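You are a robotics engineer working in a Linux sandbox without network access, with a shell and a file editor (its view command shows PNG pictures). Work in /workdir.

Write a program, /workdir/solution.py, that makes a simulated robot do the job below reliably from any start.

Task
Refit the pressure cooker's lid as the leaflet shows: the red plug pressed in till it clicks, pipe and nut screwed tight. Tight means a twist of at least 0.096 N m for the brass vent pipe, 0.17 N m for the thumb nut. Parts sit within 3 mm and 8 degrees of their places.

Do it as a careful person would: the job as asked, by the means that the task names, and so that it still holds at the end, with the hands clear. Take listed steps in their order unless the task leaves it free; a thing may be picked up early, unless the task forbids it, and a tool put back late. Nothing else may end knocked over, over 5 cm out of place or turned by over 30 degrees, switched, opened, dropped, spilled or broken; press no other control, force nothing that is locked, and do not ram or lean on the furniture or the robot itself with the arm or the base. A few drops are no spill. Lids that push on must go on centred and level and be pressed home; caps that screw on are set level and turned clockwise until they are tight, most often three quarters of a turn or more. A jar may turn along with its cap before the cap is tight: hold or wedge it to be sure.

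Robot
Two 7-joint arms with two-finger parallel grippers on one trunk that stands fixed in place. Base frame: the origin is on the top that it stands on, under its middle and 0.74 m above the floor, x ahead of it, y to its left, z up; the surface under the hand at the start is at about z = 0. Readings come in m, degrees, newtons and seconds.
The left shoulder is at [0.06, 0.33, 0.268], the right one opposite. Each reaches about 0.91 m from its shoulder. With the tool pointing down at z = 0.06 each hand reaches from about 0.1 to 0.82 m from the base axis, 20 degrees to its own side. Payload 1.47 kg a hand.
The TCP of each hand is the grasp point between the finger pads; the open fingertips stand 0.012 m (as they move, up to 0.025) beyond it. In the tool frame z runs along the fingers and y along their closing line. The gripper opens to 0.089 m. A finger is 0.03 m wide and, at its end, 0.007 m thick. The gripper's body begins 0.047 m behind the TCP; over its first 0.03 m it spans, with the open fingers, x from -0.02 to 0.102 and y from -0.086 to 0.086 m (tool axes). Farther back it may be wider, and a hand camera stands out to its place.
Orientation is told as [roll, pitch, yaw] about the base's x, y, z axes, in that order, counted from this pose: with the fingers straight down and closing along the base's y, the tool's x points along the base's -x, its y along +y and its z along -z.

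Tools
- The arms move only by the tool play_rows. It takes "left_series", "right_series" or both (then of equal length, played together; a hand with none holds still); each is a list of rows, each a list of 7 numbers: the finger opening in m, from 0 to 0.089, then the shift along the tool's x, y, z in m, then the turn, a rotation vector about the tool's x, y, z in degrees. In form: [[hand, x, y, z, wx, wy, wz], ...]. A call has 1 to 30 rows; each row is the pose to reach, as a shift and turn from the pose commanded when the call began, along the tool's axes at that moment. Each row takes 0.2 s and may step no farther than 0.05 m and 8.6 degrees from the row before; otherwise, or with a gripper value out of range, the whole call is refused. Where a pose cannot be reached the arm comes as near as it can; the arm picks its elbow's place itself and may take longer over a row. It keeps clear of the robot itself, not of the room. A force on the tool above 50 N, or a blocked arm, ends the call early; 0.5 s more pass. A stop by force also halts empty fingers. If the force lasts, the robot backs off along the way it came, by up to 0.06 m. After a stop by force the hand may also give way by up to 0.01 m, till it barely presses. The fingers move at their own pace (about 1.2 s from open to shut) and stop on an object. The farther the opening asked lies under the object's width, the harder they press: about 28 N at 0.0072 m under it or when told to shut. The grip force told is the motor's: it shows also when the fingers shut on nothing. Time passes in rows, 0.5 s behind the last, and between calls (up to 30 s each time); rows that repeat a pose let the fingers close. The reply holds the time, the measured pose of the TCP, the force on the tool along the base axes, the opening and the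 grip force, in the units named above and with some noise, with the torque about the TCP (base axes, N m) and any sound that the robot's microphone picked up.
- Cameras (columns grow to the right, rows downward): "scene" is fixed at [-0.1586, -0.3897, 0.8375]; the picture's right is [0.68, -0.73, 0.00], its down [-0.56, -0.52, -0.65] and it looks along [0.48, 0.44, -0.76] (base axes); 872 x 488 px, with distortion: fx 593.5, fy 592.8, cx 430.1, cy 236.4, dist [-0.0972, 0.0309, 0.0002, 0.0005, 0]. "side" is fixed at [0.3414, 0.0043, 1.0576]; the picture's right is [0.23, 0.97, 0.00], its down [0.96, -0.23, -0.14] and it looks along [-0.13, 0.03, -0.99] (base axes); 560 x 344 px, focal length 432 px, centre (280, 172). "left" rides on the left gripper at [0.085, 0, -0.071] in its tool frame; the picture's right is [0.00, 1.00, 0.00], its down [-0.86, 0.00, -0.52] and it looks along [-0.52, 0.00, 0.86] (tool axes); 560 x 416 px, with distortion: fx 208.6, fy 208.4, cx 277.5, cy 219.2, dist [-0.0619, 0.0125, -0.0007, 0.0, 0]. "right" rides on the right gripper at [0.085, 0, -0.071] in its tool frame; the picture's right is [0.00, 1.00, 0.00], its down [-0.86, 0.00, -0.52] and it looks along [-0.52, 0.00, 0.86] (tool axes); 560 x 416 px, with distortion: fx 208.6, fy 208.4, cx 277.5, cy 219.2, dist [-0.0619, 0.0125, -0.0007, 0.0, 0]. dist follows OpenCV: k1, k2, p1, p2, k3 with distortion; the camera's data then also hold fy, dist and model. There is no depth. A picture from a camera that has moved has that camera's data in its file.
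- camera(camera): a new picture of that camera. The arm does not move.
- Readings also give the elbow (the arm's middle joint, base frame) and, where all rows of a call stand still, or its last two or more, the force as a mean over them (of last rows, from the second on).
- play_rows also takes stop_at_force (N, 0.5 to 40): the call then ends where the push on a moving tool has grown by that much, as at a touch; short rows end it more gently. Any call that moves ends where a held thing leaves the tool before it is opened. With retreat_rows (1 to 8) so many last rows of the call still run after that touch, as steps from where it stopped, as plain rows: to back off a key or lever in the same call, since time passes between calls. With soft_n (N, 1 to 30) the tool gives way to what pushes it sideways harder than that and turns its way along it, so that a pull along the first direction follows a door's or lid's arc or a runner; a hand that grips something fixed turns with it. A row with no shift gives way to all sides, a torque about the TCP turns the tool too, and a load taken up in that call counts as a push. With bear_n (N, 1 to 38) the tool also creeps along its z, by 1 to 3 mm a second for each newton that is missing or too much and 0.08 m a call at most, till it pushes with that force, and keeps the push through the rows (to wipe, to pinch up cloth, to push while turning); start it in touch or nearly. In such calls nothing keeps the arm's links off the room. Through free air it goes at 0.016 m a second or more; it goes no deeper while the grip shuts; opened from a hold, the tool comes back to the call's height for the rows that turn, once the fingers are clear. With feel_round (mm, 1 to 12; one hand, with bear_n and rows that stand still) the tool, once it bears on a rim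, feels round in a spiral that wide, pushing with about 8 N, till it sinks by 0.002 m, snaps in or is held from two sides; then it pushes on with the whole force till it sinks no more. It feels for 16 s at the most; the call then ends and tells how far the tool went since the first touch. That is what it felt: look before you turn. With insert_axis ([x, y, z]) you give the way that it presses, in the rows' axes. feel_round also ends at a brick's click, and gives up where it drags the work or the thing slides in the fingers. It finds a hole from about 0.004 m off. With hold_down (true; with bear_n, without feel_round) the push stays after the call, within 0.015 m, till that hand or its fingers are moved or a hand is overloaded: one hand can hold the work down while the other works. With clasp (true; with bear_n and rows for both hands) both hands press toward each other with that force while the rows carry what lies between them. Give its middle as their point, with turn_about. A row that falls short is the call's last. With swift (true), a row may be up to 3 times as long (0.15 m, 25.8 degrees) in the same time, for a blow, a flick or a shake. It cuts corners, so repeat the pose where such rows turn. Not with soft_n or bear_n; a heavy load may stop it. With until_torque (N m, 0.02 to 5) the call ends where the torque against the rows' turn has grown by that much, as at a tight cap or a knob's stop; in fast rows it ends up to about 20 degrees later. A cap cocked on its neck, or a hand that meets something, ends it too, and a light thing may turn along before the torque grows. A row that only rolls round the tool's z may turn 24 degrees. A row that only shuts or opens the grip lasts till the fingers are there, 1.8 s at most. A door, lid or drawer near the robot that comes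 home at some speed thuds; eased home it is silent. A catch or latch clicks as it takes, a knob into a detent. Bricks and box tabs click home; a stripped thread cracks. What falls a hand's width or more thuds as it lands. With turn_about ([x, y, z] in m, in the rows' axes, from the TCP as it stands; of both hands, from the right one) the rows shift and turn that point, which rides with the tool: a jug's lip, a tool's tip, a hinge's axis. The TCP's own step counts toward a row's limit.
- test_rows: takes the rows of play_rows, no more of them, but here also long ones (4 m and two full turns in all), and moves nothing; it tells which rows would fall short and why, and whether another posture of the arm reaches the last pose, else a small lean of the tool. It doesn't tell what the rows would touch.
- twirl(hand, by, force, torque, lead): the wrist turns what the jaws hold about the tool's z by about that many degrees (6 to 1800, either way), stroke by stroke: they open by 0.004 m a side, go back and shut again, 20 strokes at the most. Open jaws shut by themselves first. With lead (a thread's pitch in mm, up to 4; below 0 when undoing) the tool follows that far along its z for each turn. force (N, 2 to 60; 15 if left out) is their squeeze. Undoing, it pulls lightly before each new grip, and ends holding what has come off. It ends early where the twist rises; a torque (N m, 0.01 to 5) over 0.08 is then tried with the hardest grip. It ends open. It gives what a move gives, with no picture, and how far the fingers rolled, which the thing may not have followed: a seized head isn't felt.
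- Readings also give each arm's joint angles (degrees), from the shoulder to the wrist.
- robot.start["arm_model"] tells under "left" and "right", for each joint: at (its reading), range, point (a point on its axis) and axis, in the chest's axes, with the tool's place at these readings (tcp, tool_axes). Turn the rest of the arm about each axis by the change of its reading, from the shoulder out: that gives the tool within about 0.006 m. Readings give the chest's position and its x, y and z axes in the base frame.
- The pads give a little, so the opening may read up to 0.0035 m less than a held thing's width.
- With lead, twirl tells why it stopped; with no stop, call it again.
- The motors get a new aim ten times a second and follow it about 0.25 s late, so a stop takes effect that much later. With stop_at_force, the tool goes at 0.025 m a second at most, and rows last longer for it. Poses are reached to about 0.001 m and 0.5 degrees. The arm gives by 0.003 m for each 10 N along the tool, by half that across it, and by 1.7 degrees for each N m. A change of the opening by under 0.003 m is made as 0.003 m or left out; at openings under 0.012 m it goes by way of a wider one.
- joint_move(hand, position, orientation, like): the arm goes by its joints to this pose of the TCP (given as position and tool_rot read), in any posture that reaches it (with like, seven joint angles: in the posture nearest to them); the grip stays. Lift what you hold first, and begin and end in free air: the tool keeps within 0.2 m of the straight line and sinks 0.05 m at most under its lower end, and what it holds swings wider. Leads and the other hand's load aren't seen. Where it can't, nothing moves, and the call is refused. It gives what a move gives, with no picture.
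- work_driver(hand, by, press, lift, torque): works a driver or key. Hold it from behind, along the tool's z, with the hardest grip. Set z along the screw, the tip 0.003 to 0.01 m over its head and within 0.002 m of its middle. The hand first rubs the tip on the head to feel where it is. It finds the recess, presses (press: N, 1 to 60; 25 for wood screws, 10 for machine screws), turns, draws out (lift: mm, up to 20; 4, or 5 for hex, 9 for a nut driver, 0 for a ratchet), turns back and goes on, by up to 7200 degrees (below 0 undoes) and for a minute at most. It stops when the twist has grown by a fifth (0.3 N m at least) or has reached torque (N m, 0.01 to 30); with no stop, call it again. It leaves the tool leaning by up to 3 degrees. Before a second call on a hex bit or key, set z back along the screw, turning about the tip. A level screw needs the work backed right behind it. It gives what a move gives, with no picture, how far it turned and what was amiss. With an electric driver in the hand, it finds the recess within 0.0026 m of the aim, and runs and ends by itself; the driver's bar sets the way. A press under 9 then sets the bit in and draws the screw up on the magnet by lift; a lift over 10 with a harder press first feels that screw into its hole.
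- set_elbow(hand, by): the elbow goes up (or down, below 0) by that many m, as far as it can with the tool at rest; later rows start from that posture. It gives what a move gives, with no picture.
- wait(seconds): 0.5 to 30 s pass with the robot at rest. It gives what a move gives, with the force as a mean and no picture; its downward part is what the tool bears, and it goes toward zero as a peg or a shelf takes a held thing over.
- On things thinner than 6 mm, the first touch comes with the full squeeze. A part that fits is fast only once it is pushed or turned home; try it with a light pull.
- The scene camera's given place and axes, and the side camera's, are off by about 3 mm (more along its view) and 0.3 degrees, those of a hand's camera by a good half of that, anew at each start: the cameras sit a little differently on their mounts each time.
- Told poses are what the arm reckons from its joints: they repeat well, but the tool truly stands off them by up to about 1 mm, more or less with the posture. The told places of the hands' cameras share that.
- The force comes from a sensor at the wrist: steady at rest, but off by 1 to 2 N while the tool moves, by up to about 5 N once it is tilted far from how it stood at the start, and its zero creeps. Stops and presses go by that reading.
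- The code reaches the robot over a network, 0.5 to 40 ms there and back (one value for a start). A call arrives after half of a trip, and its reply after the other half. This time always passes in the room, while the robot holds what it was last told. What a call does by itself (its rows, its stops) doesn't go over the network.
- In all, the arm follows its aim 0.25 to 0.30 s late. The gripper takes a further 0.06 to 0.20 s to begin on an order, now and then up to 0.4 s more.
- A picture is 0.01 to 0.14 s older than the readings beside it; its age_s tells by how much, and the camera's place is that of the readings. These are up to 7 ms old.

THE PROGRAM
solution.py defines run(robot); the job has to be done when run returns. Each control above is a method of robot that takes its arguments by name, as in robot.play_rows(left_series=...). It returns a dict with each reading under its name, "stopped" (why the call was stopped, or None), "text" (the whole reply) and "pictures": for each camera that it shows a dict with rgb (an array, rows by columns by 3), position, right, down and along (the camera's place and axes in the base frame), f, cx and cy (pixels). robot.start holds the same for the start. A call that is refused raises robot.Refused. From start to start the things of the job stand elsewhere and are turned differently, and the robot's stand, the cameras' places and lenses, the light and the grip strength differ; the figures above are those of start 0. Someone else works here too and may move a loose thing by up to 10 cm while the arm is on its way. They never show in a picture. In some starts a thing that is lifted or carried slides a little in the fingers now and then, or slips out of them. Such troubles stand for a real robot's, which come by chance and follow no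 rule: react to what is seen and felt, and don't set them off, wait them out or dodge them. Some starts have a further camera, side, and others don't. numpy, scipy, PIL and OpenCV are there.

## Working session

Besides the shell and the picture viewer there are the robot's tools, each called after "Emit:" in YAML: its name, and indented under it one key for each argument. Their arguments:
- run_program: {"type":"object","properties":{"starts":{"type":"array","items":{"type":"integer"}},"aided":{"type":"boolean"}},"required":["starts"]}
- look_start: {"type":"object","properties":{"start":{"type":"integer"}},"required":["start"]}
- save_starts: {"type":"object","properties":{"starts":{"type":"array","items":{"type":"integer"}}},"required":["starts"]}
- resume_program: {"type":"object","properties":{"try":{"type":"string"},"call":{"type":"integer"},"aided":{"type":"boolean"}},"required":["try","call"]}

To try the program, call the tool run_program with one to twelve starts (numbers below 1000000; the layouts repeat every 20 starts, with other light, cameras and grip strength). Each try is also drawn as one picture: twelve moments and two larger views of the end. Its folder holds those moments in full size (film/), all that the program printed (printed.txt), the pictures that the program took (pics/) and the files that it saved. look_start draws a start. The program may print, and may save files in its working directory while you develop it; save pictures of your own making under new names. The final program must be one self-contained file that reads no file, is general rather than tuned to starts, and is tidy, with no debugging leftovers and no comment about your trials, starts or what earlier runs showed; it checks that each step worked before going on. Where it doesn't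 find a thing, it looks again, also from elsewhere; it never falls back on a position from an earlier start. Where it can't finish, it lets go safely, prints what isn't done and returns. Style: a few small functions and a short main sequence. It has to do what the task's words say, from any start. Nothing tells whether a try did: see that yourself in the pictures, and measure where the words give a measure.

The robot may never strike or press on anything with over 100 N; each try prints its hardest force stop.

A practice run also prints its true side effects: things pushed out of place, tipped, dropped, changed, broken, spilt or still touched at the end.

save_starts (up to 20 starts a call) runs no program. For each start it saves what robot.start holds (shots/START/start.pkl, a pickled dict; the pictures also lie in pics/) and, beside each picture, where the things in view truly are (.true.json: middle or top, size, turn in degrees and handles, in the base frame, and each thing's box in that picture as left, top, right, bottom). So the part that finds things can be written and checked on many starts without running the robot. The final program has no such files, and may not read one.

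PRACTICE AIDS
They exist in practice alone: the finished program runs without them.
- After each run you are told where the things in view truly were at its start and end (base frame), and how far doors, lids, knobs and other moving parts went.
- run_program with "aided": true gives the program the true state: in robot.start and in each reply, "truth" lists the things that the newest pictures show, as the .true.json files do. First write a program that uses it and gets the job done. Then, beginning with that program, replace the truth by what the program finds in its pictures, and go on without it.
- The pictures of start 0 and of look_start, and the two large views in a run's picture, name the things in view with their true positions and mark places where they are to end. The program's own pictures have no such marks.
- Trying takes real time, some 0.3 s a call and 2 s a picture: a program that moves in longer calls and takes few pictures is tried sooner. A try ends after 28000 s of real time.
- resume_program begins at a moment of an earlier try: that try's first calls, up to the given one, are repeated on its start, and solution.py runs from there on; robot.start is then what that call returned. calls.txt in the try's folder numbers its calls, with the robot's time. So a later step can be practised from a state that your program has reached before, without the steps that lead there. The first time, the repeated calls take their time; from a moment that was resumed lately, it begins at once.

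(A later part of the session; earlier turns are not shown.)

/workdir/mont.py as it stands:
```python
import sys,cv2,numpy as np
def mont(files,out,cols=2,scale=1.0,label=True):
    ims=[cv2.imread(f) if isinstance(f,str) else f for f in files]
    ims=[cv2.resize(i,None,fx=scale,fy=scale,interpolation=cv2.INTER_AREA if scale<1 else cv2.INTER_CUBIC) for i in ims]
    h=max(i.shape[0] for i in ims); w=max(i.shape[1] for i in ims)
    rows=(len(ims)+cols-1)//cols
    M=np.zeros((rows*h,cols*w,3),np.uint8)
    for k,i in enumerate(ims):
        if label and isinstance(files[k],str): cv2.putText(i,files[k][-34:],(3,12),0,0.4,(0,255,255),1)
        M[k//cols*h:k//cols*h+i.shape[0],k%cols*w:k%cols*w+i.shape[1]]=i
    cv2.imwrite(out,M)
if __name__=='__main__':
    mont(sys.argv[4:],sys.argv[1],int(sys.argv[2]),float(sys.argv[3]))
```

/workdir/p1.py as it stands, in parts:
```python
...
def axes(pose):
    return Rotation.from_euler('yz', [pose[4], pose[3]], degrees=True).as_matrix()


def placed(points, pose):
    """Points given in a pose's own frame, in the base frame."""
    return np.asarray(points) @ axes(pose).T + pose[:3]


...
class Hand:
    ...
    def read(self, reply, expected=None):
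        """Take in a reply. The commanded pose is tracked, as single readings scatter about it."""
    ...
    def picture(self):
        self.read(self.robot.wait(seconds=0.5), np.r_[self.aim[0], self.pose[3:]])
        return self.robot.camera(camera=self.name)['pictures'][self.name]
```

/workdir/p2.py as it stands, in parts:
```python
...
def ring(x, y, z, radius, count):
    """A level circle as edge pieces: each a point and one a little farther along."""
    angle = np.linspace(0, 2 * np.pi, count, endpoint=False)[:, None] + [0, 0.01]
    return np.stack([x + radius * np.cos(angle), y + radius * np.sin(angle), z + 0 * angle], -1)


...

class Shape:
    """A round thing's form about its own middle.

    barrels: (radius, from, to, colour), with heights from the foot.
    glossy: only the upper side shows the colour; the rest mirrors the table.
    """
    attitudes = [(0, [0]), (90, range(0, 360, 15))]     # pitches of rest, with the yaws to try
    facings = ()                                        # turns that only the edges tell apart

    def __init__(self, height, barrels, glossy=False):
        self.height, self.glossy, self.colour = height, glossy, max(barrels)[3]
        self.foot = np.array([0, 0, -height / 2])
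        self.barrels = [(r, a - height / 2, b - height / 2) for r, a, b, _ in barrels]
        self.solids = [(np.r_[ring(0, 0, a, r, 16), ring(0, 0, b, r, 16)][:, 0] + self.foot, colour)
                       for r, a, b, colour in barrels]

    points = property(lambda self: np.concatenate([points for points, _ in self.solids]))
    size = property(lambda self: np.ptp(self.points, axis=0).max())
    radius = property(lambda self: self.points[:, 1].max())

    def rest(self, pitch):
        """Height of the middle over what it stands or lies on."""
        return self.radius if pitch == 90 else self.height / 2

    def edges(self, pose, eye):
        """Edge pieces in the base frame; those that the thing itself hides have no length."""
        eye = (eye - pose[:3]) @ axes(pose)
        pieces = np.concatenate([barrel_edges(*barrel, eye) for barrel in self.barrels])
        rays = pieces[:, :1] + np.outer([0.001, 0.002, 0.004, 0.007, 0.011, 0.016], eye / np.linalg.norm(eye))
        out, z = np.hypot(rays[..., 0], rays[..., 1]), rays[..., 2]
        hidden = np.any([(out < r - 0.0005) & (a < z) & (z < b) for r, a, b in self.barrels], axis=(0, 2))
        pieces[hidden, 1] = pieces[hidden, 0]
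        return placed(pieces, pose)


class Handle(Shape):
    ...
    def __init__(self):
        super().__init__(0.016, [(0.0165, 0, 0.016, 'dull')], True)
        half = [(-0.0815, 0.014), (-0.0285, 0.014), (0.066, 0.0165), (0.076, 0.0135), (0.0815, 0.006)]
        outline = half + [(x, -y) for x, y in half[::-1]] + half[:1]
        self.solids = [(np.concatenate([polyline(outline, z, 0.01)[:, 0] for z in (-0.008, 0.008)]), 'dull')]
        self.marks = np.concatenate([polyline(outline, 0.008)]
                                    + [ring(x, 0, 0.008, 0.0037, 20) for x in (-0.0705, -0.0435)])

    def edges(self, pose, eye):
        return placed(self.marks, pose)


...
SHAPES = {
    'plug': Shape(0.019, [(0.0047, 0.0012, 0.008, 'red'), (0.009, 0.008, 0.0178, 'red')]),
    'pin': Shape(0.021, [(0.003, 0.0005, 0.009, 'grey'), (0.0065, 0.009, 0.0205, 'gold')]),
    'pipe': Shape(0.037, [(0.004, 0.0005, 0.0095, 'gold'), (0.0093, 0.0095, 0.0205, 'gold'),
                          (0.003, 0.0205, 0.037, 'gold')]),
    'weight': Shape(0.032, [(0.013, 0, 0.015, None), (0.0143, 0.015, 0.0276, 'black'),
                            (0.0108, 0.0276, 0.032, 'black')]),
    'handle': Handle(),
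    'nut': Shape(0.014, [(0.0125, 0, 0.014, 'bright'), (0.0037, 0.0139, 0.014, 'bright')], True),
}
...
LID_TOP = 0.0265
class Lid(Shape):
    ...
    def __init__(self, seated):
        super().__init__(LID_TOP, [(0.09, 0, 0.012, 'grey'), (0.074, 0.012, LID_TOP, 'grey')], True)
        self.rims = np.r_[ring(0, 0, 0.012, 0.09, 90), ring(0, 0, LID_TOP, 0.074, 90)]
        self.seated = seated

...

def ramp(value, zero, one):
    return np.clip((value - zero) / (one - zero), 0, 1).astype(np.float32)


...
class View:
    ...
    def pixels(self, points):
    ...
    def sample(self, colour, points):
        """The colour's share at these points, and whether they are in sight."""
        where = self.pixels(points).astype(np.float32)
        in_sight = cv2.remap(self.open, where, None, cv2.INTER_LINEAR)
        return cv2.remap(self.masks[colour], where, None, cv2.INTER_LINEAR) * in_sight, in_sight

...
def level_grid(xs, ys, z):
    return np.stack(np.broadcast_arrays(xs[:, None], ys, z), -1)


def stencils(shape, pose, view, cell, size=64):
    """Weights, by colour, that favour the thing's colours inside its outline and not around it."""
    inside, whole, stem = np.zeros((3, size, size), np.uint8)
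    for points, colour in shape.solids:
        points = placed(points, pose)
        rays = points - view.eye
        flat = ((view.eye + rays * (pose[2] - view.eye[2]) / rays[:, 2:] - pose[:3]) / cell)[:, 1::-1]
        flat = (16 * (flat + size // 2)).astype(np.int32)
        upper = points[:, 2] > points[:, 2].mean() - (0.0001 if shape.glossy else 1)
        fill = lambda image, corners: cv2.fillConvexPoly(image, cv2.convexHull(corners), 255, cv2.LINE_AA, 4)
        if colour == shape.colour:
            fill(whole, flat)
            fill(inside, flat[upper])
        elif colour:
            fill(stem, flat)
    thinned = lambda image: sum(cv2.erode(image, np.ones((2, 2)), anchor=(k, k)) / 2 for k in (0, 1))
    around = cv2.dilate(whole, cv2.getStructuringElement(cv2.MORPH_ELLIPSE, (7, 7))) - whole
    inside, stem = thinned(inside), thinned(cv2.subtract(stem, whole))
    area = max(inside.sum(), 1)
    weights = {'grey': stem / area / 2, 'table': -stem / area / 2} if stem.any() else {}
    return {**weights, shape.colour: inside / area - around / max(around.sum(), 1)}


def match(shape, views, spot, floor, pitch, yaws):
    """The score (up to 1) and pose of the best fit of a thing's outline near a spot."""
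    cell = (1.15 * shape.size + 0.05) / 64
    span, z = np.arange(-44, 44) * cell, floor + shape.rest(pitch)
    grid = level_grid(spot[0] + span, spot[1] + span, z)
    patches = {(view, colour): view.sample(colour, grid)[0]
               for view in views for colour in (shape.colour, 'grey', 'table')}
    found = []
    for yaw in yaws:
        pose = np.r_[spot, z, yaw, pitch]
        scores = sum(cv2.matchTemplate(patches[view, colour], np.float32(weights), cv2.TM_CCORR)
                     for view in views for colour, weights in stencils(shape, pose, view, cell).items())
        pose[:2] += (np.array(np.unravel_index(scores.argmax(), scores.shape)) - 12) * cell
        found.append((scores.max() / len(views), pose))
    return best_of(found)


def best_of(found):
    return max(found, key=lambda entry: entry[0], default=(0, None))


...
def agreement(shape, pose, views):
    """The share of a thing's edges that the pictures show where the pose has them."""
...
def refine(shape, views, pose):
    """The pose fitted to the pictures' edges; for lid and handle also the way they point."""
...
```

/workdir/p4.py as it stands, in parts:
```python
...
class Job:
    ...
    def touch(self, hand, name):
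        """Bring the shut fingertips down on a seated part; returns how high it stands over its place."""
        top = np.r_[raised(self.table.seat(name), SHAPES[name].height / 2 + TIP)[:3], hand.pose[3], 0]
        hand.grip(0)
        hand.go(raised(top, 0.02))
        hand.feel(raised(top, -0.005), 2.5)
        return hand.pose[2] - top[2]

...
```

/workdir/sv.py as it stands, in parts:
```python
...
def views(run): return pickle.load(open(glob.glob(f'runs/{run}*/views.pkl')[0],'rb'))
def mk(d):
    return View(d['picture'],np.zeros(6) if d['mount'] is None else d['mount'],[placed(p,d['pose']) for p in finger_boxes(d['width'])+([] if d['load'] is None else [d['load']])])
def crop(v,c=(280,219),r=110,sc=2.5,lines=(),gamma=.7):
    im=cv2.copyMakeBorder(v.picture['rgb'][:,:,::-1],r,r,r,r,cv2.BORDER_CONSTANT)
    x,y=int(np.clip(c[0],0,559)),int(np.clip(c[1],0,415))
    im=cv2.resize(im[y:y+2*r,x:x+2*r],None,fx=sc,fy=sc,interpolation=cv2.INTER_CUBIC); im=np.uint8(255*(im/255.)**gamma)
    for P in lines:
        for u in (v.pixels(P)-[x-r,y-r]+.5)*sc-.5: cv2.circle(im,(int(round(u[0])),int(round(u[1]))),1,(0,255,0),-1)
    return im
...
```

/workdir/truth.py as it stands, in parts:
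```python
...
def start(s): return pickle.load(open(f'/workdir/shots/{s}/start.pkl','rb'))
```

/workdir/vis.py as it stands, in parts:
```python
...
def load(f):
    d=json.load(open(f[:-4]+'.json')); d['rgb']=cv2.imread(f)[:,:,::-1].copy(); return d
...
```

View /workdir/v/a.png

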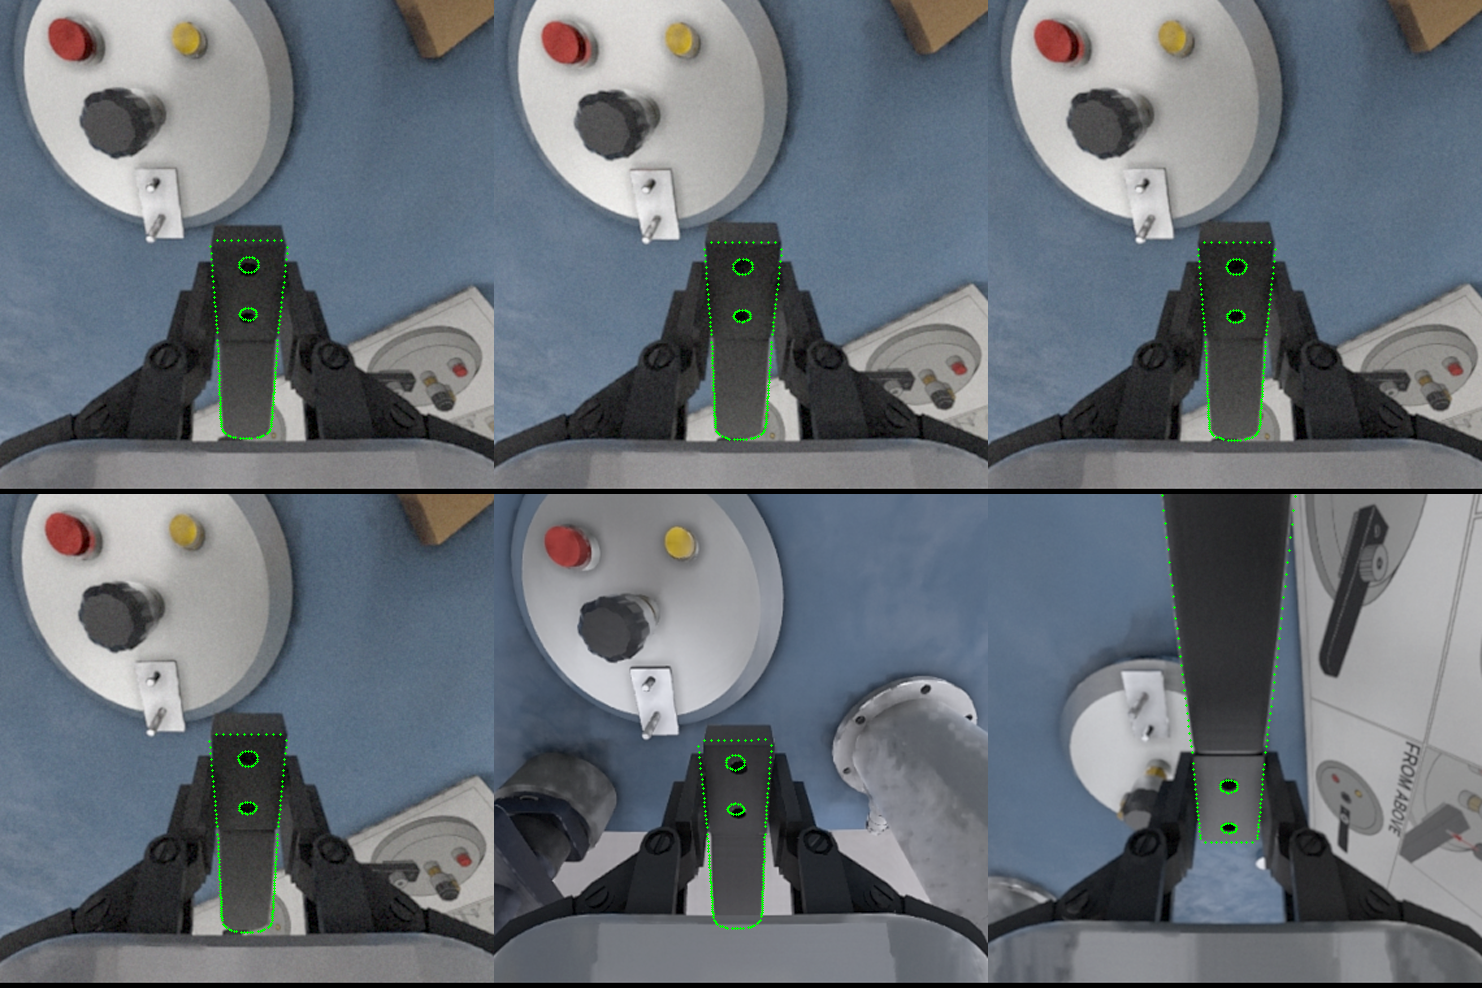

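```bash
cd /workdir && cat kin.py && python3 - <<'EOF'
import pickle,numpy as np
np.set_printoptions(precision=4,suppress=True)
s=pickle.load(open('shots/0/start.pkl','rb'))
m=s['arm_model']['left']
for k,v in m.items(): print(k,np.array(v))
EOF
cat x2.py; tail -20 runs/027_start12/printed.txt; grep -n "fell short\|short" runs/025_start12/calls.txt | head
```

```text
import numpy as np, pickle
from scipy.spatial.transform import Rotation as Rot
from base import rpy2R,R2rpy
def rot(axis,a):
    K=np.array([[0,-axis[2],axis[1]],[axis[2],0,-axis[0]],[-axis[1],axis[0],0]])
    return np.eye(3)+np.sin(a)*K+(1-np.cos(a))*K@K
class Kin:
    def __init__(s,start,name):
        m=start['arm_model'][name]; C=np.array(start['chest axes']).T; c=np.array(start['chest position'])
        s.at=np.array(m['at']); s.rng=np.array(m['range']); s.pt=np.array(m['point'])@C.T+c
        s.ax=np.array(m['axis'])@C.T; s.ax/=np.linalg.norm(s.ax,axis=1)[:,None]
        s.tcp=C@m['tcp']+c; s.R=C@np.array(m['tool_axes']).T
    def fk(s,q):
        R=np.eye(3); t=np.zeros(3); P=[];A=[]
        for p,a,d in zip(s.pt,s.ax,np.radians(q-s.at)):
            P.append(R@p+t); A.append(R@a); Q=rot(a,d); t=t+R@(p-Q@p); R=R@Q
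        return R@s.tcp+t,R@s.R,np.array(P),np.array(A)
    def step(s,q,p,R,n=3,bias=None):
        for _ in range(n):
            p0,R0,P,A=s.fk(q); J=np.r_[np.cross(A,p0-P).T,A.T]
            e=np.r_[p-p0,Rot.from_matrix(R@R0.T).as_rotvec()]
            dq=J.T@np.linalg.solve(J@J.T+1e-6*np.eye(6),e); q=q+np.degrees(dq)
        return q
    def line(s,q,p,R,n=40):
        p0,R0,_,_=s.fk(q); w=Rot.from_matrix(R0.T@R).as_rotvec()
        for k in range(1,n+1): q=s.step(q,p0+(p-p0)*k/n,R0@Rot.from_rotvec(w*k/n).as_matrix(),2)
        return q
if __name__=='__main__':
    np.set_printoptions(precision=1,suppress=True)
    st=pickle.load(open('shots/0/start.pkl','rb'))
    K=Kin(st,'left'); q=K.at.copy()
    for yaw in (0,45,90,180):
        q=K.line(q,np.array([0.33,0.08,0.16]),rpy2R([0,0,yaw])); print(q)
    print('''obs [  74.8  -16.8  -31.2  143.7  -11.1   51.3 -128.4] [ 67.3 -15.7 -23.9 143.8  -8.1  50.9 -85.7] [ 62.8 -15.3 -19.6 143.8  -6.5  50.9 -42.1] [ 52.1 -14.6  -9.2 144.   -2.9  50.4  44.9]''')
    K=Kin(st,'right'); q=K.at.copy()
    q=K.line(q,np.array([0.3,-0.42,0.3]),rpy2R([0,0,0])); print(q,'obs [51.4, -69.6, -38.7, 138.4, -36.8, 102.9, -153.7]')
    for n in ('left','right'):
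        K=Kin(st,n); p,R,P,A=K.fk(np.zeros(7)); np.set_printoptions(precision=4); print(p,R,P,A,sep='\n')
at [  68.22  -27.36  -39.23  122.63  -17.19   79.66 -144.57]
range [[-175.  175.]
 [-116.  118.]
 [-175.  175.]
 [  -3.  181.]
 [-175.  175.]
 [ -95.  178.]
 [-175.  175.]]
point [[0.06   0.33   0.    ]
 [0.06   0.33   0.    ]
 [0.01   0.4551 0.2603]
 [0.0543 0.4338 0.2789]
 [0.3529 0.2494 0.2905]
 [0.3529 0.2494 0.2905]
 [0.4148 0.2053 0.1935]]
axis [[ 0.      0.     -1.    ]
 [ 0.9286  0.371   0.    ]
 [ 0.1705 -0.4268 -0.8881]
 [ 0.5109  0.809  -0.2907]
 [-0.8015  0.5705  0.179 ]
 [ 0.5799  0.8147  0.    ]
 [-0.0004  0.0003  1.    ]]
slides [False False False False False False False]
tcp [0.4149 0.2053 0.0437]
tool_axes [[-1.      0.0002 -0.0004]
 [ 0.0002  1.     -0.0003]
 [ 0.0004 -0.0003 -1.    ]]


def _run(robot):
    robot.start['arm_model'] = {'left': {'point': [[0.06, 0.33, 0]]}, 'right': {'point': [[0.06, -0.33, 0]]}}
    h = Hand(robot, 'left')
    rd = h.read
    def read(r, e=None):
        o = rd(r, e); t = r['text'].split('\n')
        print(h.pose, r['left_joint angles'], [l for l in t if not l.startswith(('left_', 'right_', 'time', 'chest'))]); return o
    h.read = read
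    g = carried(np.array([.2589, .3295, .028, 148.8, 0]), np.array([.2422, .3396, .0093, 328.8, 90]), np.array([.2412, .3403, .0093, 328.1, 90]))
    print(g)
    h.settle(shifted(g, [0, 0, 0.04])); print('feel'); h.feel(g, 4); print('settle'); h.settle(g)
    print('up'); h.go(raised(h.pose, 0.01)); h.go(hover(h.pose))
feel
[  0.2575   0.3298   0.0658 148.2      0.1   ] [-14.3, -45.5, 23.8, 181.1, 24.3, 44.5, -46.7] ["left hand out of reach, approached as far as the arm can: row 2 (row 2: the arm would meet the robot's body; short by 0.005 m and 0.0 degrees)", "left joints allow a turn about the tool's z of: [130.0, 0.0]"]
settle
[  0.2576   0.3298   0.0659 148.2      0.1   ] [-14.2, -45.5, 23.8, 181.1, 24.3, 44.5, -46.7] ["left hand out of reach, approached as far as the arm can: row 1 (row 1: the arm would meet the robot's body; short by 0.038 m and 0.0 degrees)", "left joints allow a turn about the tool's z of: [130.0, 0.0]"]
[  0.2576   0.3298   0.0659 148.2      0.1   ] [-14.2, -45.5, 23.8, 181.1, 24.3, 44.5, -46.7] ["left hand out of reach, approached as far as the arm can: row 1 (row 1: the arm would meet the robot's body; short by 0.038 m and 0.0 degrees)", "left joints allow a turn about the tool's z of: [130.0, 0.0]"]
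Traceback (most recent call last):
  File "solution.py", line 1292, in run
    try: _run(_Robot(robot))
         ~~~~^^^^^^^^^^^^^^^
  File "solution.py", line 1309, in _run
    h.settle(shifted(g, [0, 0, 0.04])); print('feel'); h.feel(g, 4); print('settle'); h.settle(g)
                                                                                      ~~~~~~~~^^^
  File "solution.py", line 151, in settle
    self.move([steps(self.pose, pose) + [pose]])
    ~~~~~~~~~^^^^^^^^^^^^^^^^^^^^^^^^^^^^^^^^^^^
  File "solution.py", line 143, in move
    raise Setback(f'the {self.name} hand did not get through: {stop or "out of reach"}')
<run_path>.Setback: the left hand did not get through: out of reach

END calls 6 tests 0 t 246 real 6 cpu 1
```

```bash
cd /workdir && cat > t29.py <<'EOF'
"""t29 RUN name callfrom callto: crops about a thing's true place in all views"""
from rp import *
from sv import crop
run,name,a,b=sys.argv[1],sys.argv[2],int(sys.argv[3]),int(sys.argv[4])
D=views(run); t=[d['truth'][name] for d in D if d['call']<=b and name in (d['truth'] or {})][-1]; print(t); o=[]
for d in D:
    if a<=d['call']<=b:
        v=mk(d); c=v.pixels(np.array(t['centre']))
        if 10<c[0]<550 and 10<c[1]<350:
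            im=crop(v,c,r=32,sc=4.5); cv2.putText(im,'%d'%d['call'],(3,15),0,.5,(0,255,255),1); o.append(im)
mont(o[:20],'v/a.png',5)
EOF
python3 t29.py 025_start7 weight 310 404; cp v/a.png v/b.png; python3 t29.py 025_start5 pin 100 400; grep -n "SETBACK\|HEARD\|^c[0-9]* t[0-9]* fit\|plan \|find p" runs/025_start5/log.txt | cut -c1-200 | head -30
```

```text
{'name': 'valve weight', 'centre': [0.307, -0.092, 0.016], 'size': [0.03, 0.03, 0.032], 'yaw': 169.0, 'tilt': 180, 'foot_top_z': [0.0, 0.032]}
{'name': 'yellow pressure pin', 'centre': [0.259, -0.15, 0.006], 'size': [0.013, 0.013, 0.021], 'yaw': 88.0, 'tilt': 90, 'foot_top_z': [-0.003, 0.015]}
6:c61 t99 find plug dict -> True [295.0 410.8 9.5 0.0 0] <plug 294 410 f0 y-139 t0> [0.84, 0.0, 0.0, 0.0, 0.0]
7:c61 t99 find pipe dict -> True [162.1 287.6 9.3 273.9 90] <pipe 161 285 f0 y-86 t90> [0.72, 0.0, 0.0, 0.0, 0.42]
8:c61 t99 find pin dict -> True [71.1 122.6 10.5 0.0 0] <pin 70 121 f0 y139 t0> [0.8, 0.0, 0.0, 0.0, 0.0]
12:c63 t99 plan plug False -> (L Move(grip[295.0 410.8 34.5 195.0 0] w18/32 goal[364.5 43.0 38.5 -58.3 0] 0)) 
13:c68 t112 find plug list -> True [295.3 411.4 9.5 0.0 0] <plug 294 410 f0 y-139 t0> [0.88]
24:c92 t144 HEARD snap
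26:c94 t146 fit plug -> None 
27:c96 t146 plan pin False -> (L Move(grip[71.1 122.6 36.5 120.0 0] w13/27 goal[305.1 51.1 37.5 11.3 0] 0)) 
28:c101 t152 find pin list -> True [71.5 122.0 10.5 0.0 0] <pin 70 121 f0 y139 t0> [0.87]
30:c112 t167 HEARD thud
32:c112 t167 SETBACK the left hand did not get through: stopped in row 9 (left hand): the held thing left the tool; the commanded pose is now the measured one (0.0084, 0.0888)
34:c121 t175 plan pin False -> (L Move(grip[220.0 -0.0 36.5 120.0 0] w13/27 goal[305.1 51.1 37.5 11.3 0] 0)) 
35:c127 t182 find pin list -> False None <pin 259 -150 f-3 y88 t90> [0.0, 0.0, 0.0, 0.0, 0.0, 0.0]
36:c127 t182 SETBACK the pin is not where it was (None, None)
38:c156 t228 find pipe dict -> True [162.3 287.4 9.3 273.4 90] <pipe 161 285 f0 y-86 t90> [0.72]
39:c156 t228 find pin dict -> True [251.2 -149.9 6.5 -3.5 90] <pin 259 -150 f-3 y88 t90> [0.75, 0.0, 0.0, 0.0, 0.0]
43:c156 t228 SETBACK the pin is out of reach (None, None)
44:c156 t228 SETBACK the pin is out of reach (None, None)
45:c156 t228 SETBACK the pin is out of reach (None, None)
```

View /workdir/v/b.png

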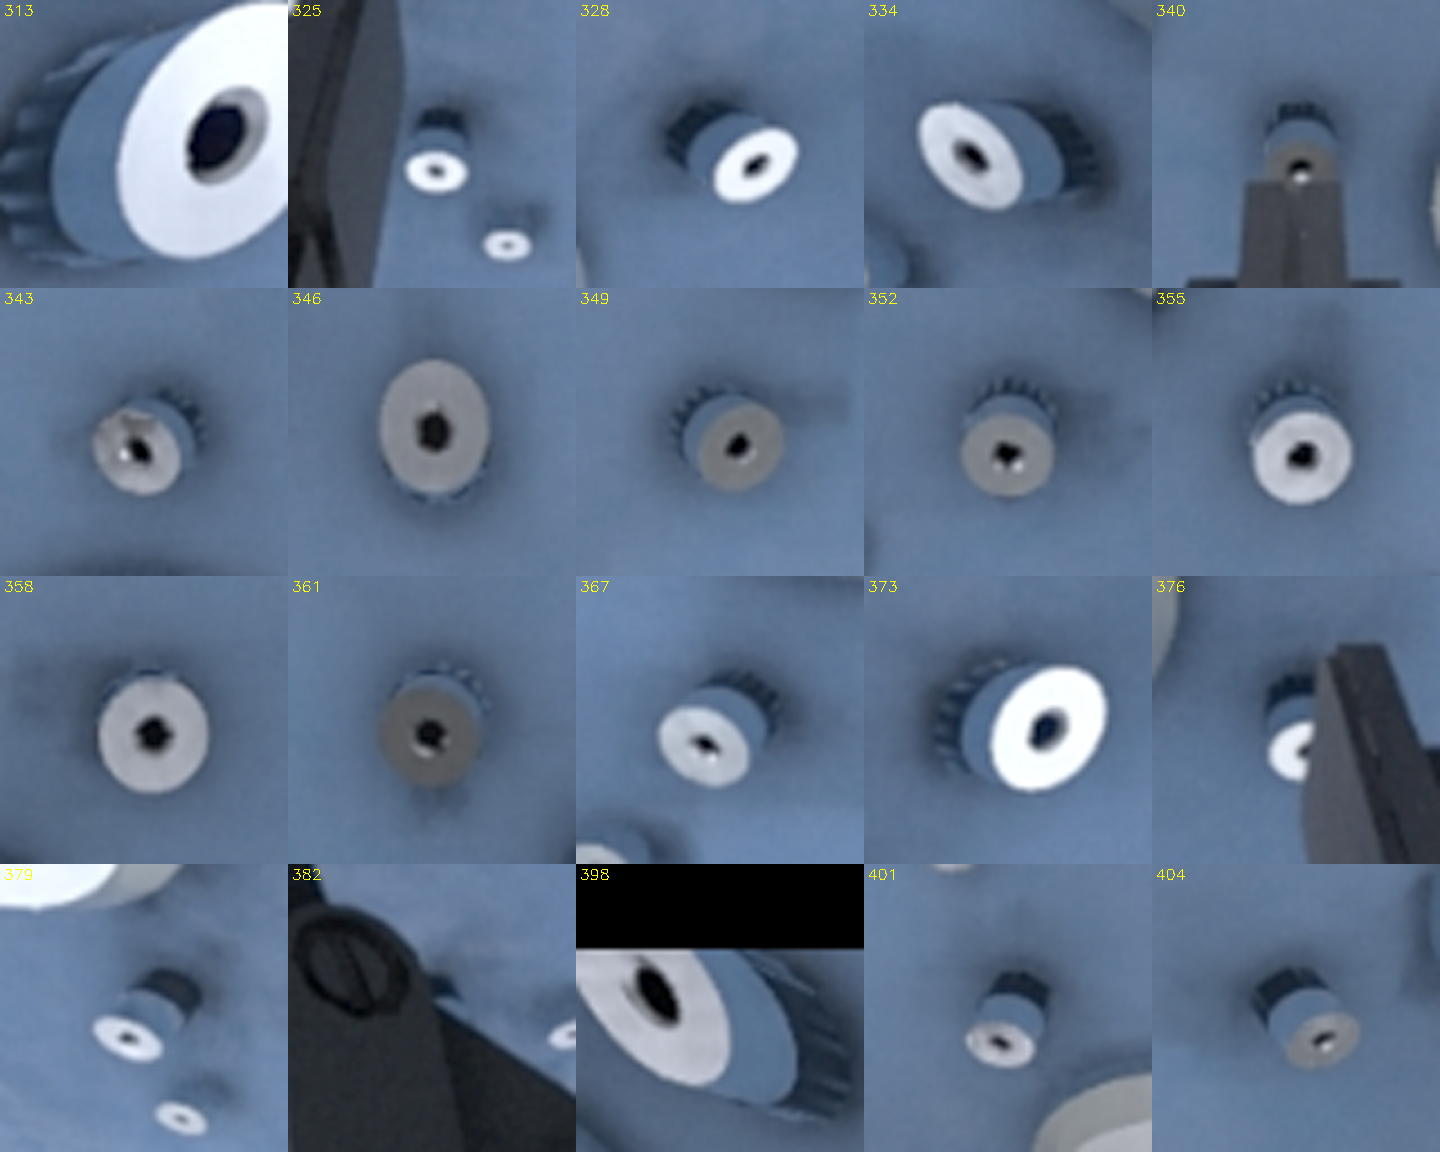

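View /workdir/v/a.png

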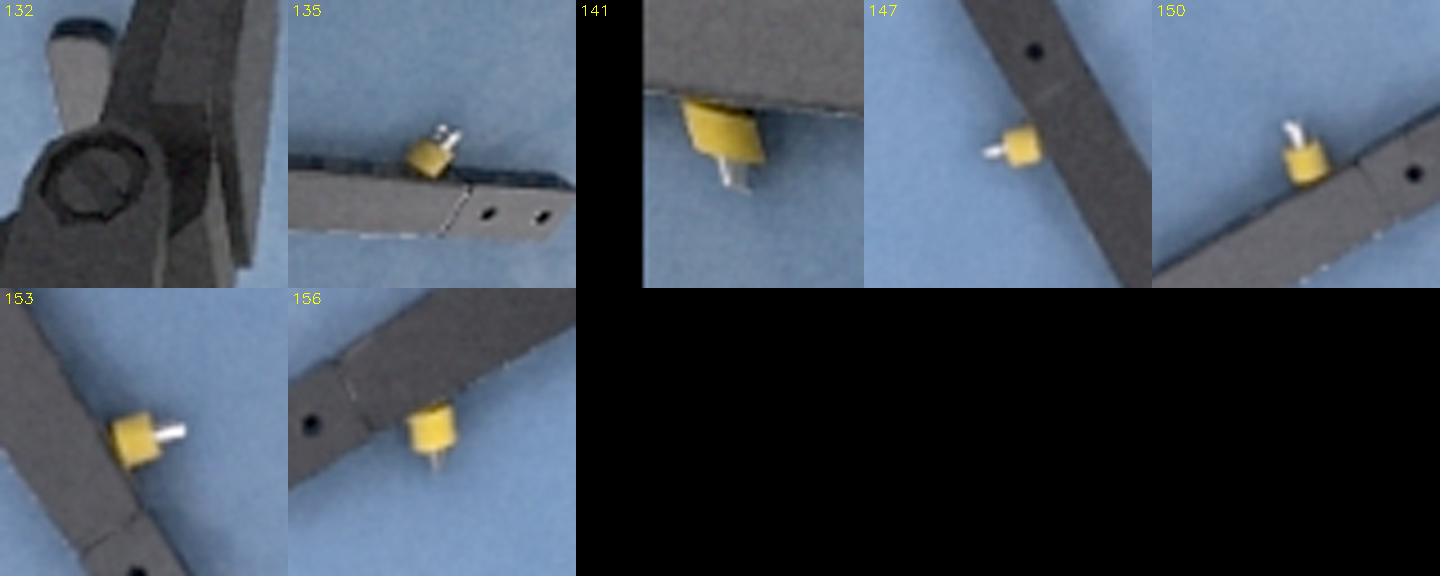

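```bash
cd /workdir && mkdir -p bak && cp p1.py p2.py p3.py p4.py dbg.py bak/
python3 - <<'EOF'
import re
s=open('p2.py').read()

old=s[s.index('class Shape:'):s.index('    def edges(self, pose, eye):\n        """Edge pieces in the base')]
new='''class Shape:
    """A round thing's form about its own middle.

    barrels: (radius, from, to, colour), with heights from the foot.
    """
    attitudes = [(0, [0]), (90, range(0, 360, 15)), (180, [0])]     # pitches of rest, with the yaws to try
    facings = ()                                                    # turns that only the edges tell apart

    def __init__(self, height, barrels):
        self.height, self.colours = height, sorted({colour for *_, colour in barrels})
        self.foot = np.array([0, 0, -height / 2])
        self.barrels = [(r, a - height / 2, b - height / 2) for r, a, b, _ in barrels]
        self.solids = [(np.r_[ring(0, 0, a, r, 16), ring(0, 0, b, r, 16)][:, 0] + self.foot, colour)
                       for r, a, b, colour in barrels]

    points = property(lambda self: np.concatenate([points for points, _ in self.solids]))
    size = property(lambda self: np.ptp(self.points, axis=0).max())
    radius = property(lambda self: self.points[:, 1].max())

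    def rest(self, pitch):
        """Height of the middle over what it stands or lies on."""
        return np.abs(axes([0, 0, 0, 0, pitch])[2]) @ [self.radius, 0, self.height / 2]

'''
s=s.replace(old,new)
s=s.replace("super().__init__(0.016, [(0.0165, 0, 0.016, 'dull')], True)","super().__init__(0.016, [(0.0165, 0, 0.016, 'dull')])")
s=s.replace("(0.074, 0.012, LID_TOP, 'grey')], True)","(0.074, 0.012, LID_TOP, 'grey')])")
s=s.replace("Shape(0.021, [(0.003, 0.0005, 0.009, 'grey')","Shape(0.021, [(0.003, 0.0005, 0.009, 'bright')")
s=s.replace("(0.013, 0, 0.015, None)","(0.013, 0, 0.015, 'bright')")
s=s.replace("'nut': Shape(0.014, [(0.0125, 0, 0.014, 'bright'), (0.0037, 0.0139, 0.014, 'bright')], True),","'nut': Shape(0.014, [(0.0037, 0, 0.014, 'bright'), (0.0125, 0, 0.014, 'bright')]),")

old=s[s.index('def stencils('):s.index('def best_of(')]
new='''def stencils(shape, pose, view, cell, size=64):
    """Weights, by colour, that favour the thing's colours inside its outline and not around it."""
    layers = {colour: np.zeros((size, size), np.uint8) for colour in shape.colours + ['any']}
    fill = lambda colour, corners, value: cv2.fillConvexPoly(layers[colour], cv2.convexHull(corners),
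                                                             value, cv2.LINE_AA, 4)
    solids = [(placed(points, pose), colour) for points, colour in shape.solids]
    for points, colour in sorted(solids, key=lambda solid: -np.linalg.norm(solid[0].mean(0) - view.eye).round(5)):
        rays = points - view.eye
        flat = ((view.eye + rays * (pose[2] - view.eye[2]) / rays[:, 2:] - pose[:3]) / cell)[:, 1::-1]
        flat = (16 * (flat + size // 2)).astype(np.int32)
        for other in layers:
            fill(other, flat, 255 * (other == 'any'))
        fill(colour, flat[points[:, 2] > points[:, 2].mean() - (0.0001 if colour in GLOSSY else 1)], 255)
    whole, weights, area = layers.pop('any'), {}, 1
    for colour, layer in layers.items():
        inside = sum(cv2.erode(layer, np.ones((2, 2)), anchor=(k, k)) / 2 for k in (0, 1))
        around = cv2.dilate(whole, cv2.getStructuringElement(cv2.MORPH_ELLIPSE, (7, 7))) - whole
        around = around * (cv2.dilate(layer, np.ones((11, 11))) > 0)
        weights[colour] = inside - around * (inside.sum() / max(around.sum(), 1))
        area += inside.sum()
    return {colour: np.float32(weight / area) for colour, weight in weights.items()}


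def match(shape, views, spot, floor, pitch, yaws):
    """The score (up to 1) and pose of the best fit of a thing's outline near a spot."""
    cell = (1.15 * shape.size + 0.05) / 64
    span, z = np.arange(-44, 44) * cell, floor + shape.rest(pitch)
    grid = level_grid(spot[0] + span, spot[1] + span, z)
    patches = {(view, colour): view.sample(colour, grid)[0] for view in views for colour in shape.colours}
    found = []
    for yaw in yaws:
        pose = np.r_[spot, z, yaw, pitch]
        scores = sum(cv2.matchTemplate(patches[view, colour], weights, cv2.TM_CCORR)
                     for view in views for colour, weights in stencils(shape, pose, view, cell).items())
        pose[:2] += (np.array(np.unravel_index(scores.argmax(), scores.shape)) - 12) * cell
        found.append((scores.max() / len(views), pose))
    return best_of(found)


'''
s=s.replace(old,new)
s=s.replace('''def ramp(value''','''GLOSSY = ('grey', 'dull', 'bright')     # only the upper side shows these; the rest mirrors the table


def ramp(value''')
open('p2.py','w').write(s)
EOF
cat > t30.py <<'EOF'
"""attitude test: t30 runs... ; single hover views and survey groups, all three attitudes"""
from rp import *
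import time
runs=[r.split('/')[1] for r in sorted(glob.glob('runs/*/views.pkl')) if any(a in r for a in sys.argv[1:])]
def test(n,V,t,tag):
    sh=SHAPES[n]; res=[]; spot=np.array(t['centre'][:2])+.002
    sees = lambda view: view.sample('table', np.array([[[*spot, 0.01]]]))[1][0, 0] > 0.5
    V=sorted(filter(sees, V), key=lambda view: np.linalg.norm(view.eye[:2] - spot))[:4]
    if not V: return
    fl=.0265*(t['foot_top_z'][0]>.02)
    for pitch,yaws in sh.attitudes:
        s,p=match(sh,V,spot,fl,pitch,yaws); p=refine(sh,V[:3],p); res.append((s,agreement(sh,p,V[:3]),p))
    k=int(round(t['tilt']/90))
    R.append((tag,n,k,[r[0] for r in res],[r[1] for r in res],(res[min(k,len(res)-1)][2][:2]-t['centre'][:2])*1e3,run,d['call']))
R=[]
for run in runs:
  D=views(run); g=[]; M={d['hand']:d['mount'] for d in D}; seen=set()
  for d in D:
    d['mount']=M[d['hand']]
    if .21<d['pose'][2]<.265 and d['load'] is None and (not g or abs(g[0]['pose'][2]-d['pose'][2])<.01): g.append(d)
    else: g=[]
    if len(g)==8:
        tr={}
        for e in g: tr.update(e['truth'] or {})
        V=[mk(e) for e in g]
        for n,t in tr.items():
            key=(n,*np.round(t['centre'],2),g[0]['pose'][2].round(2))
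            if n in SHAPES and n not in d['seated'] and key not in seen: seen.add(key); test(n,V,t,'survey')
        g=[]
    if d['load'] is None and d['pose'][2]<.14 and d['truth']:
        tip=placed([0,0,-.1],d['pose'])
        c=[(np.linalg.norm(np.array(t['centre'])-tip),n) for n,t in d['truth'].items() if n in SHAPES and n not in d['seated']]
        if c and min(c)[0]<.05: n=min(c)[1]; test(n,[mk(d)],d['truth'][n],'hover')
pickle.dump(R,open('t30.pkl','wb'))
EOF
cat > t31.py <<'EOF'
import pickle,numpy as np,sys
np.set_printoptions(precision=2,suppress=True,linewidth=200)
R=pickle.load(open('t30.pkl','rb')); w=float(sys.argv[1]) if len(sys.argv)>1 else .3
for key in sorted({r[:3] for r in R}):
    G=[r for r in R if r[:3]==key]; k=key[2]; S=np.array([r[3] for r in G]); A=np.array([r[4] for r in G]); T=(1-w)*S+w*A
    if key[1]=='nut' and T.shape[1]>2: T[:,2-k if k!=1 else 2]=0
    m=T[:,k]-np.delete(T,k,1).max(1,initial=0); i=m.argmin()
    print('%-6s %-6s %3d n%2d'%(key[0],key[1],90*k,len(G)),'S',S.mean(0),'A',A.mean(0),'true min %.2f'%T[:,k].min(),'margin mean %.2f min %.2f'%(m.mean(),m.min()),G[i][6:],'err max %.1f'%max(np.linalg.norm(r[5]) for r in G))
EOF
time python3 t30.py 025 2>&1 | tail -5; python3 t31.py
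```

```text
hover  handle   0 n 8 S [0.9] A [0.69] true min 0.80 margin mean 0.84 min 0.80 ('025_start2', 380) err max 2.1
hover  nut      0 n 6 S [0.9  0.85 0.9 ] A [0.82 0.43 0.82] true min 0.85 margin mean 0.15 min 0.11 ('025_start1', 348) err max 1.7
hover  nut    180 n 2 S [0.91 0.88 0.91] A [0.79 0.36 0.8 ] true min 0.87 margin mean 0.15 min 0.14 ('025_start2', 595) err max 1.0
hover  pin      0 n14 S [0.83 0.72 0.69] A [0.8  0.55 0.5 ] true min 0.74 margin mean 0.14 min 0.10 ('025_start11', 158) err max 2.3
hover  pin    180 n 2 S [0.59 0.57 0.7 ] A [0.82 0.5  0.8 ] true min 0.72 margin mean 0.07 min 0.07 ('025_start13', 415) err max 1.1
hover  pipe     0 n 6 S [0.84 0.74 0.8 ] A [0.78 0.44 0.51] true min 0.81 margin mean 0.10 min 0.09 ('025_start6', 187) err max 2.0
hover  pipe    90 n19 S [0.73 0.81 0.71] A [0.6  0.65 0.55] true min 0.74 margin mean 0.07 min 0.04 ('025_start6', 165) err max 3.1
hover  plug     0 n13 S [0.9  0.88 0.91] A [0.84 0.58 0.53] true min 0.86 margin mean 0.08 min 0.04 ('025_start8', 68) err max 2.2
hover  plug   180 n11 S [0.82 0.83 0.87] A [0.65 0.54 0.79] true min 0.80 margin mean 0.08 min 0.06 ('025_start4', 114) err max 2.1
hover  weight   0 n 8 S [0.77 0.62 0.43] A [0.62 0.43 0.44] true min 0.43 margin mean 0.14 min -0.22 ('025_start6', 274) err max 2.5
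survey handle   0 n15 S [0.82] A [0.68] true min 0.68 margin mean 0.78 min 0.68 ('025_start7', 376) err max 6.4
survey nut      0 n15 S [0.84 0.75 0.84] A [0.75 0.47 0.75] true min 0.74 margin mean 0.15 min 0.06 ('025_start2', 40) err max 1.6
survey nut    180 n 1 S [0.88 0.72 0.88] A [0.77 0.59 0.76] true min 0.84 margin mean 0.16 min 0.16 ('025_start2', 585) err max 1.2
survey pin      0 n15 S [0.76 0.53 0.38] A [0.78 0.45 0.43] true min 0.61 margin mean 0.26 min 0.19 ('025_start3', 36) err max 2.4
survey pin     90 n 1 S [0.71 0.74 0.5 ] A [0.54 0.73 0.51] true min 0.74 margin mean 0.08 min 0.08 ('025_start5', 156) err max 0.8
survey pin    180 n 2 S [0.33 0.33 0.43] A [0.62 0.5  0.74] true min 0.50 margin mean 0.10 min 0.06 ('025_start13', 334) err max 1.5
survey pipe    90 n14 S [0.61 0.73 0.54] A [0.51 0.67 0.49] true min 0.64 margin mean 0.13 min 0.08 ('025_start4', 36) err max 2.9
survey plug     0 n14 S [0.83 0.77 0.73] A [0.82 0.53 0.41] true min 0.73 margin mean 0.13 min 0.06 ('025_start4', 36) err max 3.1
survey plug   180 n 3 S [0.67 0.75 0.8 ] A [0.56 0.59 0.73] true min 0.76 margin mean 0.07 min 0.05 ('025_start4', 107) err max 1.5
survey weight   0 n14 S [0.78 0.53 0.26] A [0.6  0.42 0.53] true min 0.58 margin mean 0.23 min 0.08 ('025_start6', 38) err max 2.8
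survey weight 180 n 2 S [0.25 0.34 0.61] A [0.42 0.43 0.53] true min 0.54 margin mean 0.22 min 0.17 ('025_start7', 376) err max 1.2
real	0m40.077s
user	0m39.514s
sys	0m0.601s
```

```bash
cd /workdir && python3 t31.py .5 | cut -c1-170; cat > t32.py <<'EOF'
"""t32 RUN call name : masks about a thing"""
from rp import *
run,call,name=sys.argv[1],int(sys.argv[2]),sys.argv[3]
d=min(views(run),key=lambda d:abs(d['call']-call)); v=mk(d); c=v.pixels(np.array(d['truth'][name]['centre'])).astype(int); r=45
cut=lambda im: cv2.resize(im[max(c[1]-r,0):c[1]+r,max(c[0]-r,0):c[0]+r],None,fx=3.5,fy=3.5,interpolation=cv2.INTER_NEAREST)
o=[cut(v.picture['rgb'][:,:,::-1])]
for k,m in v.masks.items():
    im=cut(np.uint8(np.dstack([m*255]*3))); cv2.putText(im,k,(3,15),0,.6,(0,255,255),2); o.append(im)
mont(o,'v/a.png',4)
EOF
python3 t32.py 025_start6 274 weight
```

```text
hover  handle   0 n 8 S [0.9] A [0.69] true min 0.75 margin mean 0.79 min 0.75 ('025_start2', 380) err max 2.1
hover  nut      0 n 6 S [0.9  0.85 0.9 ] A [0.82 0.43 0.82] true min 0.81 margin mean 0.22 min 0.18 ('025_start1', 348) err max 1.7
hover  nut    180 n 2 S [0.91 0.88 0.91] A [0.79 0.36 0.8 ] true min 0.85 margin mean 0.23 min 0.22 ('025_start2', 595) err max 1.0
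hover  pin      0 n14 S [0.83 0.72 0.69] A [0.8  0.55 0.5 ] true min 0.71 margin mean 0.17 min 0.12 ('025_start11', 158) err max 2.3
hover  pin    180 n 2 S [0.59 0.57 0.7 ] A [0.82 0.5  0.8 ] true min 0.74 margin mean 0.05 min 0.04 ('025_start13', 415) err max 1.1
hover  pipe     0 n 6 S [0.84 0.74 0.8 ] A [0.78 0.44 0.51] true min 0.79 margin mean 0.15 min 0.13 ('025_start6', 187) err max 2.0
hover  pipe    90 n19 S [0.73 0.81 0.71] A [0.6  0.65 0.55] true min 0.69 margin mean 0.06 min 0.02 ('025_start8', 131) err max 3.1
hover  plug     0 n13 S [0.9  0.88 0.91] A [0.84 0.58 0.53] true min 0.84 margin mean 0.14 min 0.09 ('025_start8', 68) err max 2.2
hover  plug   180 n11 S [0.82 0.83 0.87] A [0.65 0.54 0.79] true min 0.75 margin mean 0.10 min 0.07 ('025_start4', 114) err max 2.1
hover  weight   0 n 8 S [0.77 0.62 0.43] A [0.62 0.43 0.44] true min 0.52 margin mean 0.15 min -0.11 ('025_start6', 274) err max 2.5
survey handle   0 n15 S [0.82] A [0.68] true min 0.67 margin mean 0.75 min 0.67 ('025_start7', 40) err max 6.4
survey nut      0 n15 S [0.84 0.75 0.84] A [0.75 0.47 0.75] true min 0.71 margin mean 0.19 min 0.11 ('025_start2', 40) err max 1.6
survey nut    180 n 1 S [0.88 0.72 0.88] A [0.77 0.59 0.76] true min 0.82 margin mean 0.17 min 0.17 ('025_start2', 585) err max 1.2
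survey pin      0 n15 S [0.76 0.53 0.38] A [0.78 0.45 0.43] true min 0.64 margin mean 0.28 min 0.20 ('025_start6', 38) err max 2.4
survey pin     90 n 1 S [0.71 0.74 0.5 ] A [0.54 0.73 0.51] true min 0.73 margin mean 0.11 min 0.11 ('025_start5', 156) err max 0.8
survey pin    180 n 2 S [0.33 0.33 0.43] A [0.62 0.5  0.74] true min 0.57 margin mean 0.11 min 0.07 ('025_start13', 334) err max 1.5
survey pipe    90 n14 S [0.61 0.73 0.54] A [0.51 0.67 0.49] true min 0.63 margin mean 0.14 min 0.09 ('025_start7', 40) err max 2.9
survey plug     0 n14 S [0.83 0.77 0.73] A [0.82 0.53 0.41] true min 0.70 margin mean 0.18 min 0.08 ('025_start12', 77) err max 3.1
survey plug   180 n 3 S [0.67 0.75 0.8 ] A [0.56 0.59 0.73] true min 0.74 margin mean 0.09 min 0.07 ('025_start4', 107) err max 1.5
survey weight   0 n14 S [0.78 0.53 0.26] A [0.6  0.42 0.53] true min 0.57 margin mean 0.21 min 0.10 ('025_start6', 38) err max 2.8
survey weight 180 n 2 S [0.25 0.34 0.61] A [0.42 0.43 0.53] true min 0.52 margin mean 0.19 min 0.15 ('025_start7', 376) err max 1.2
```

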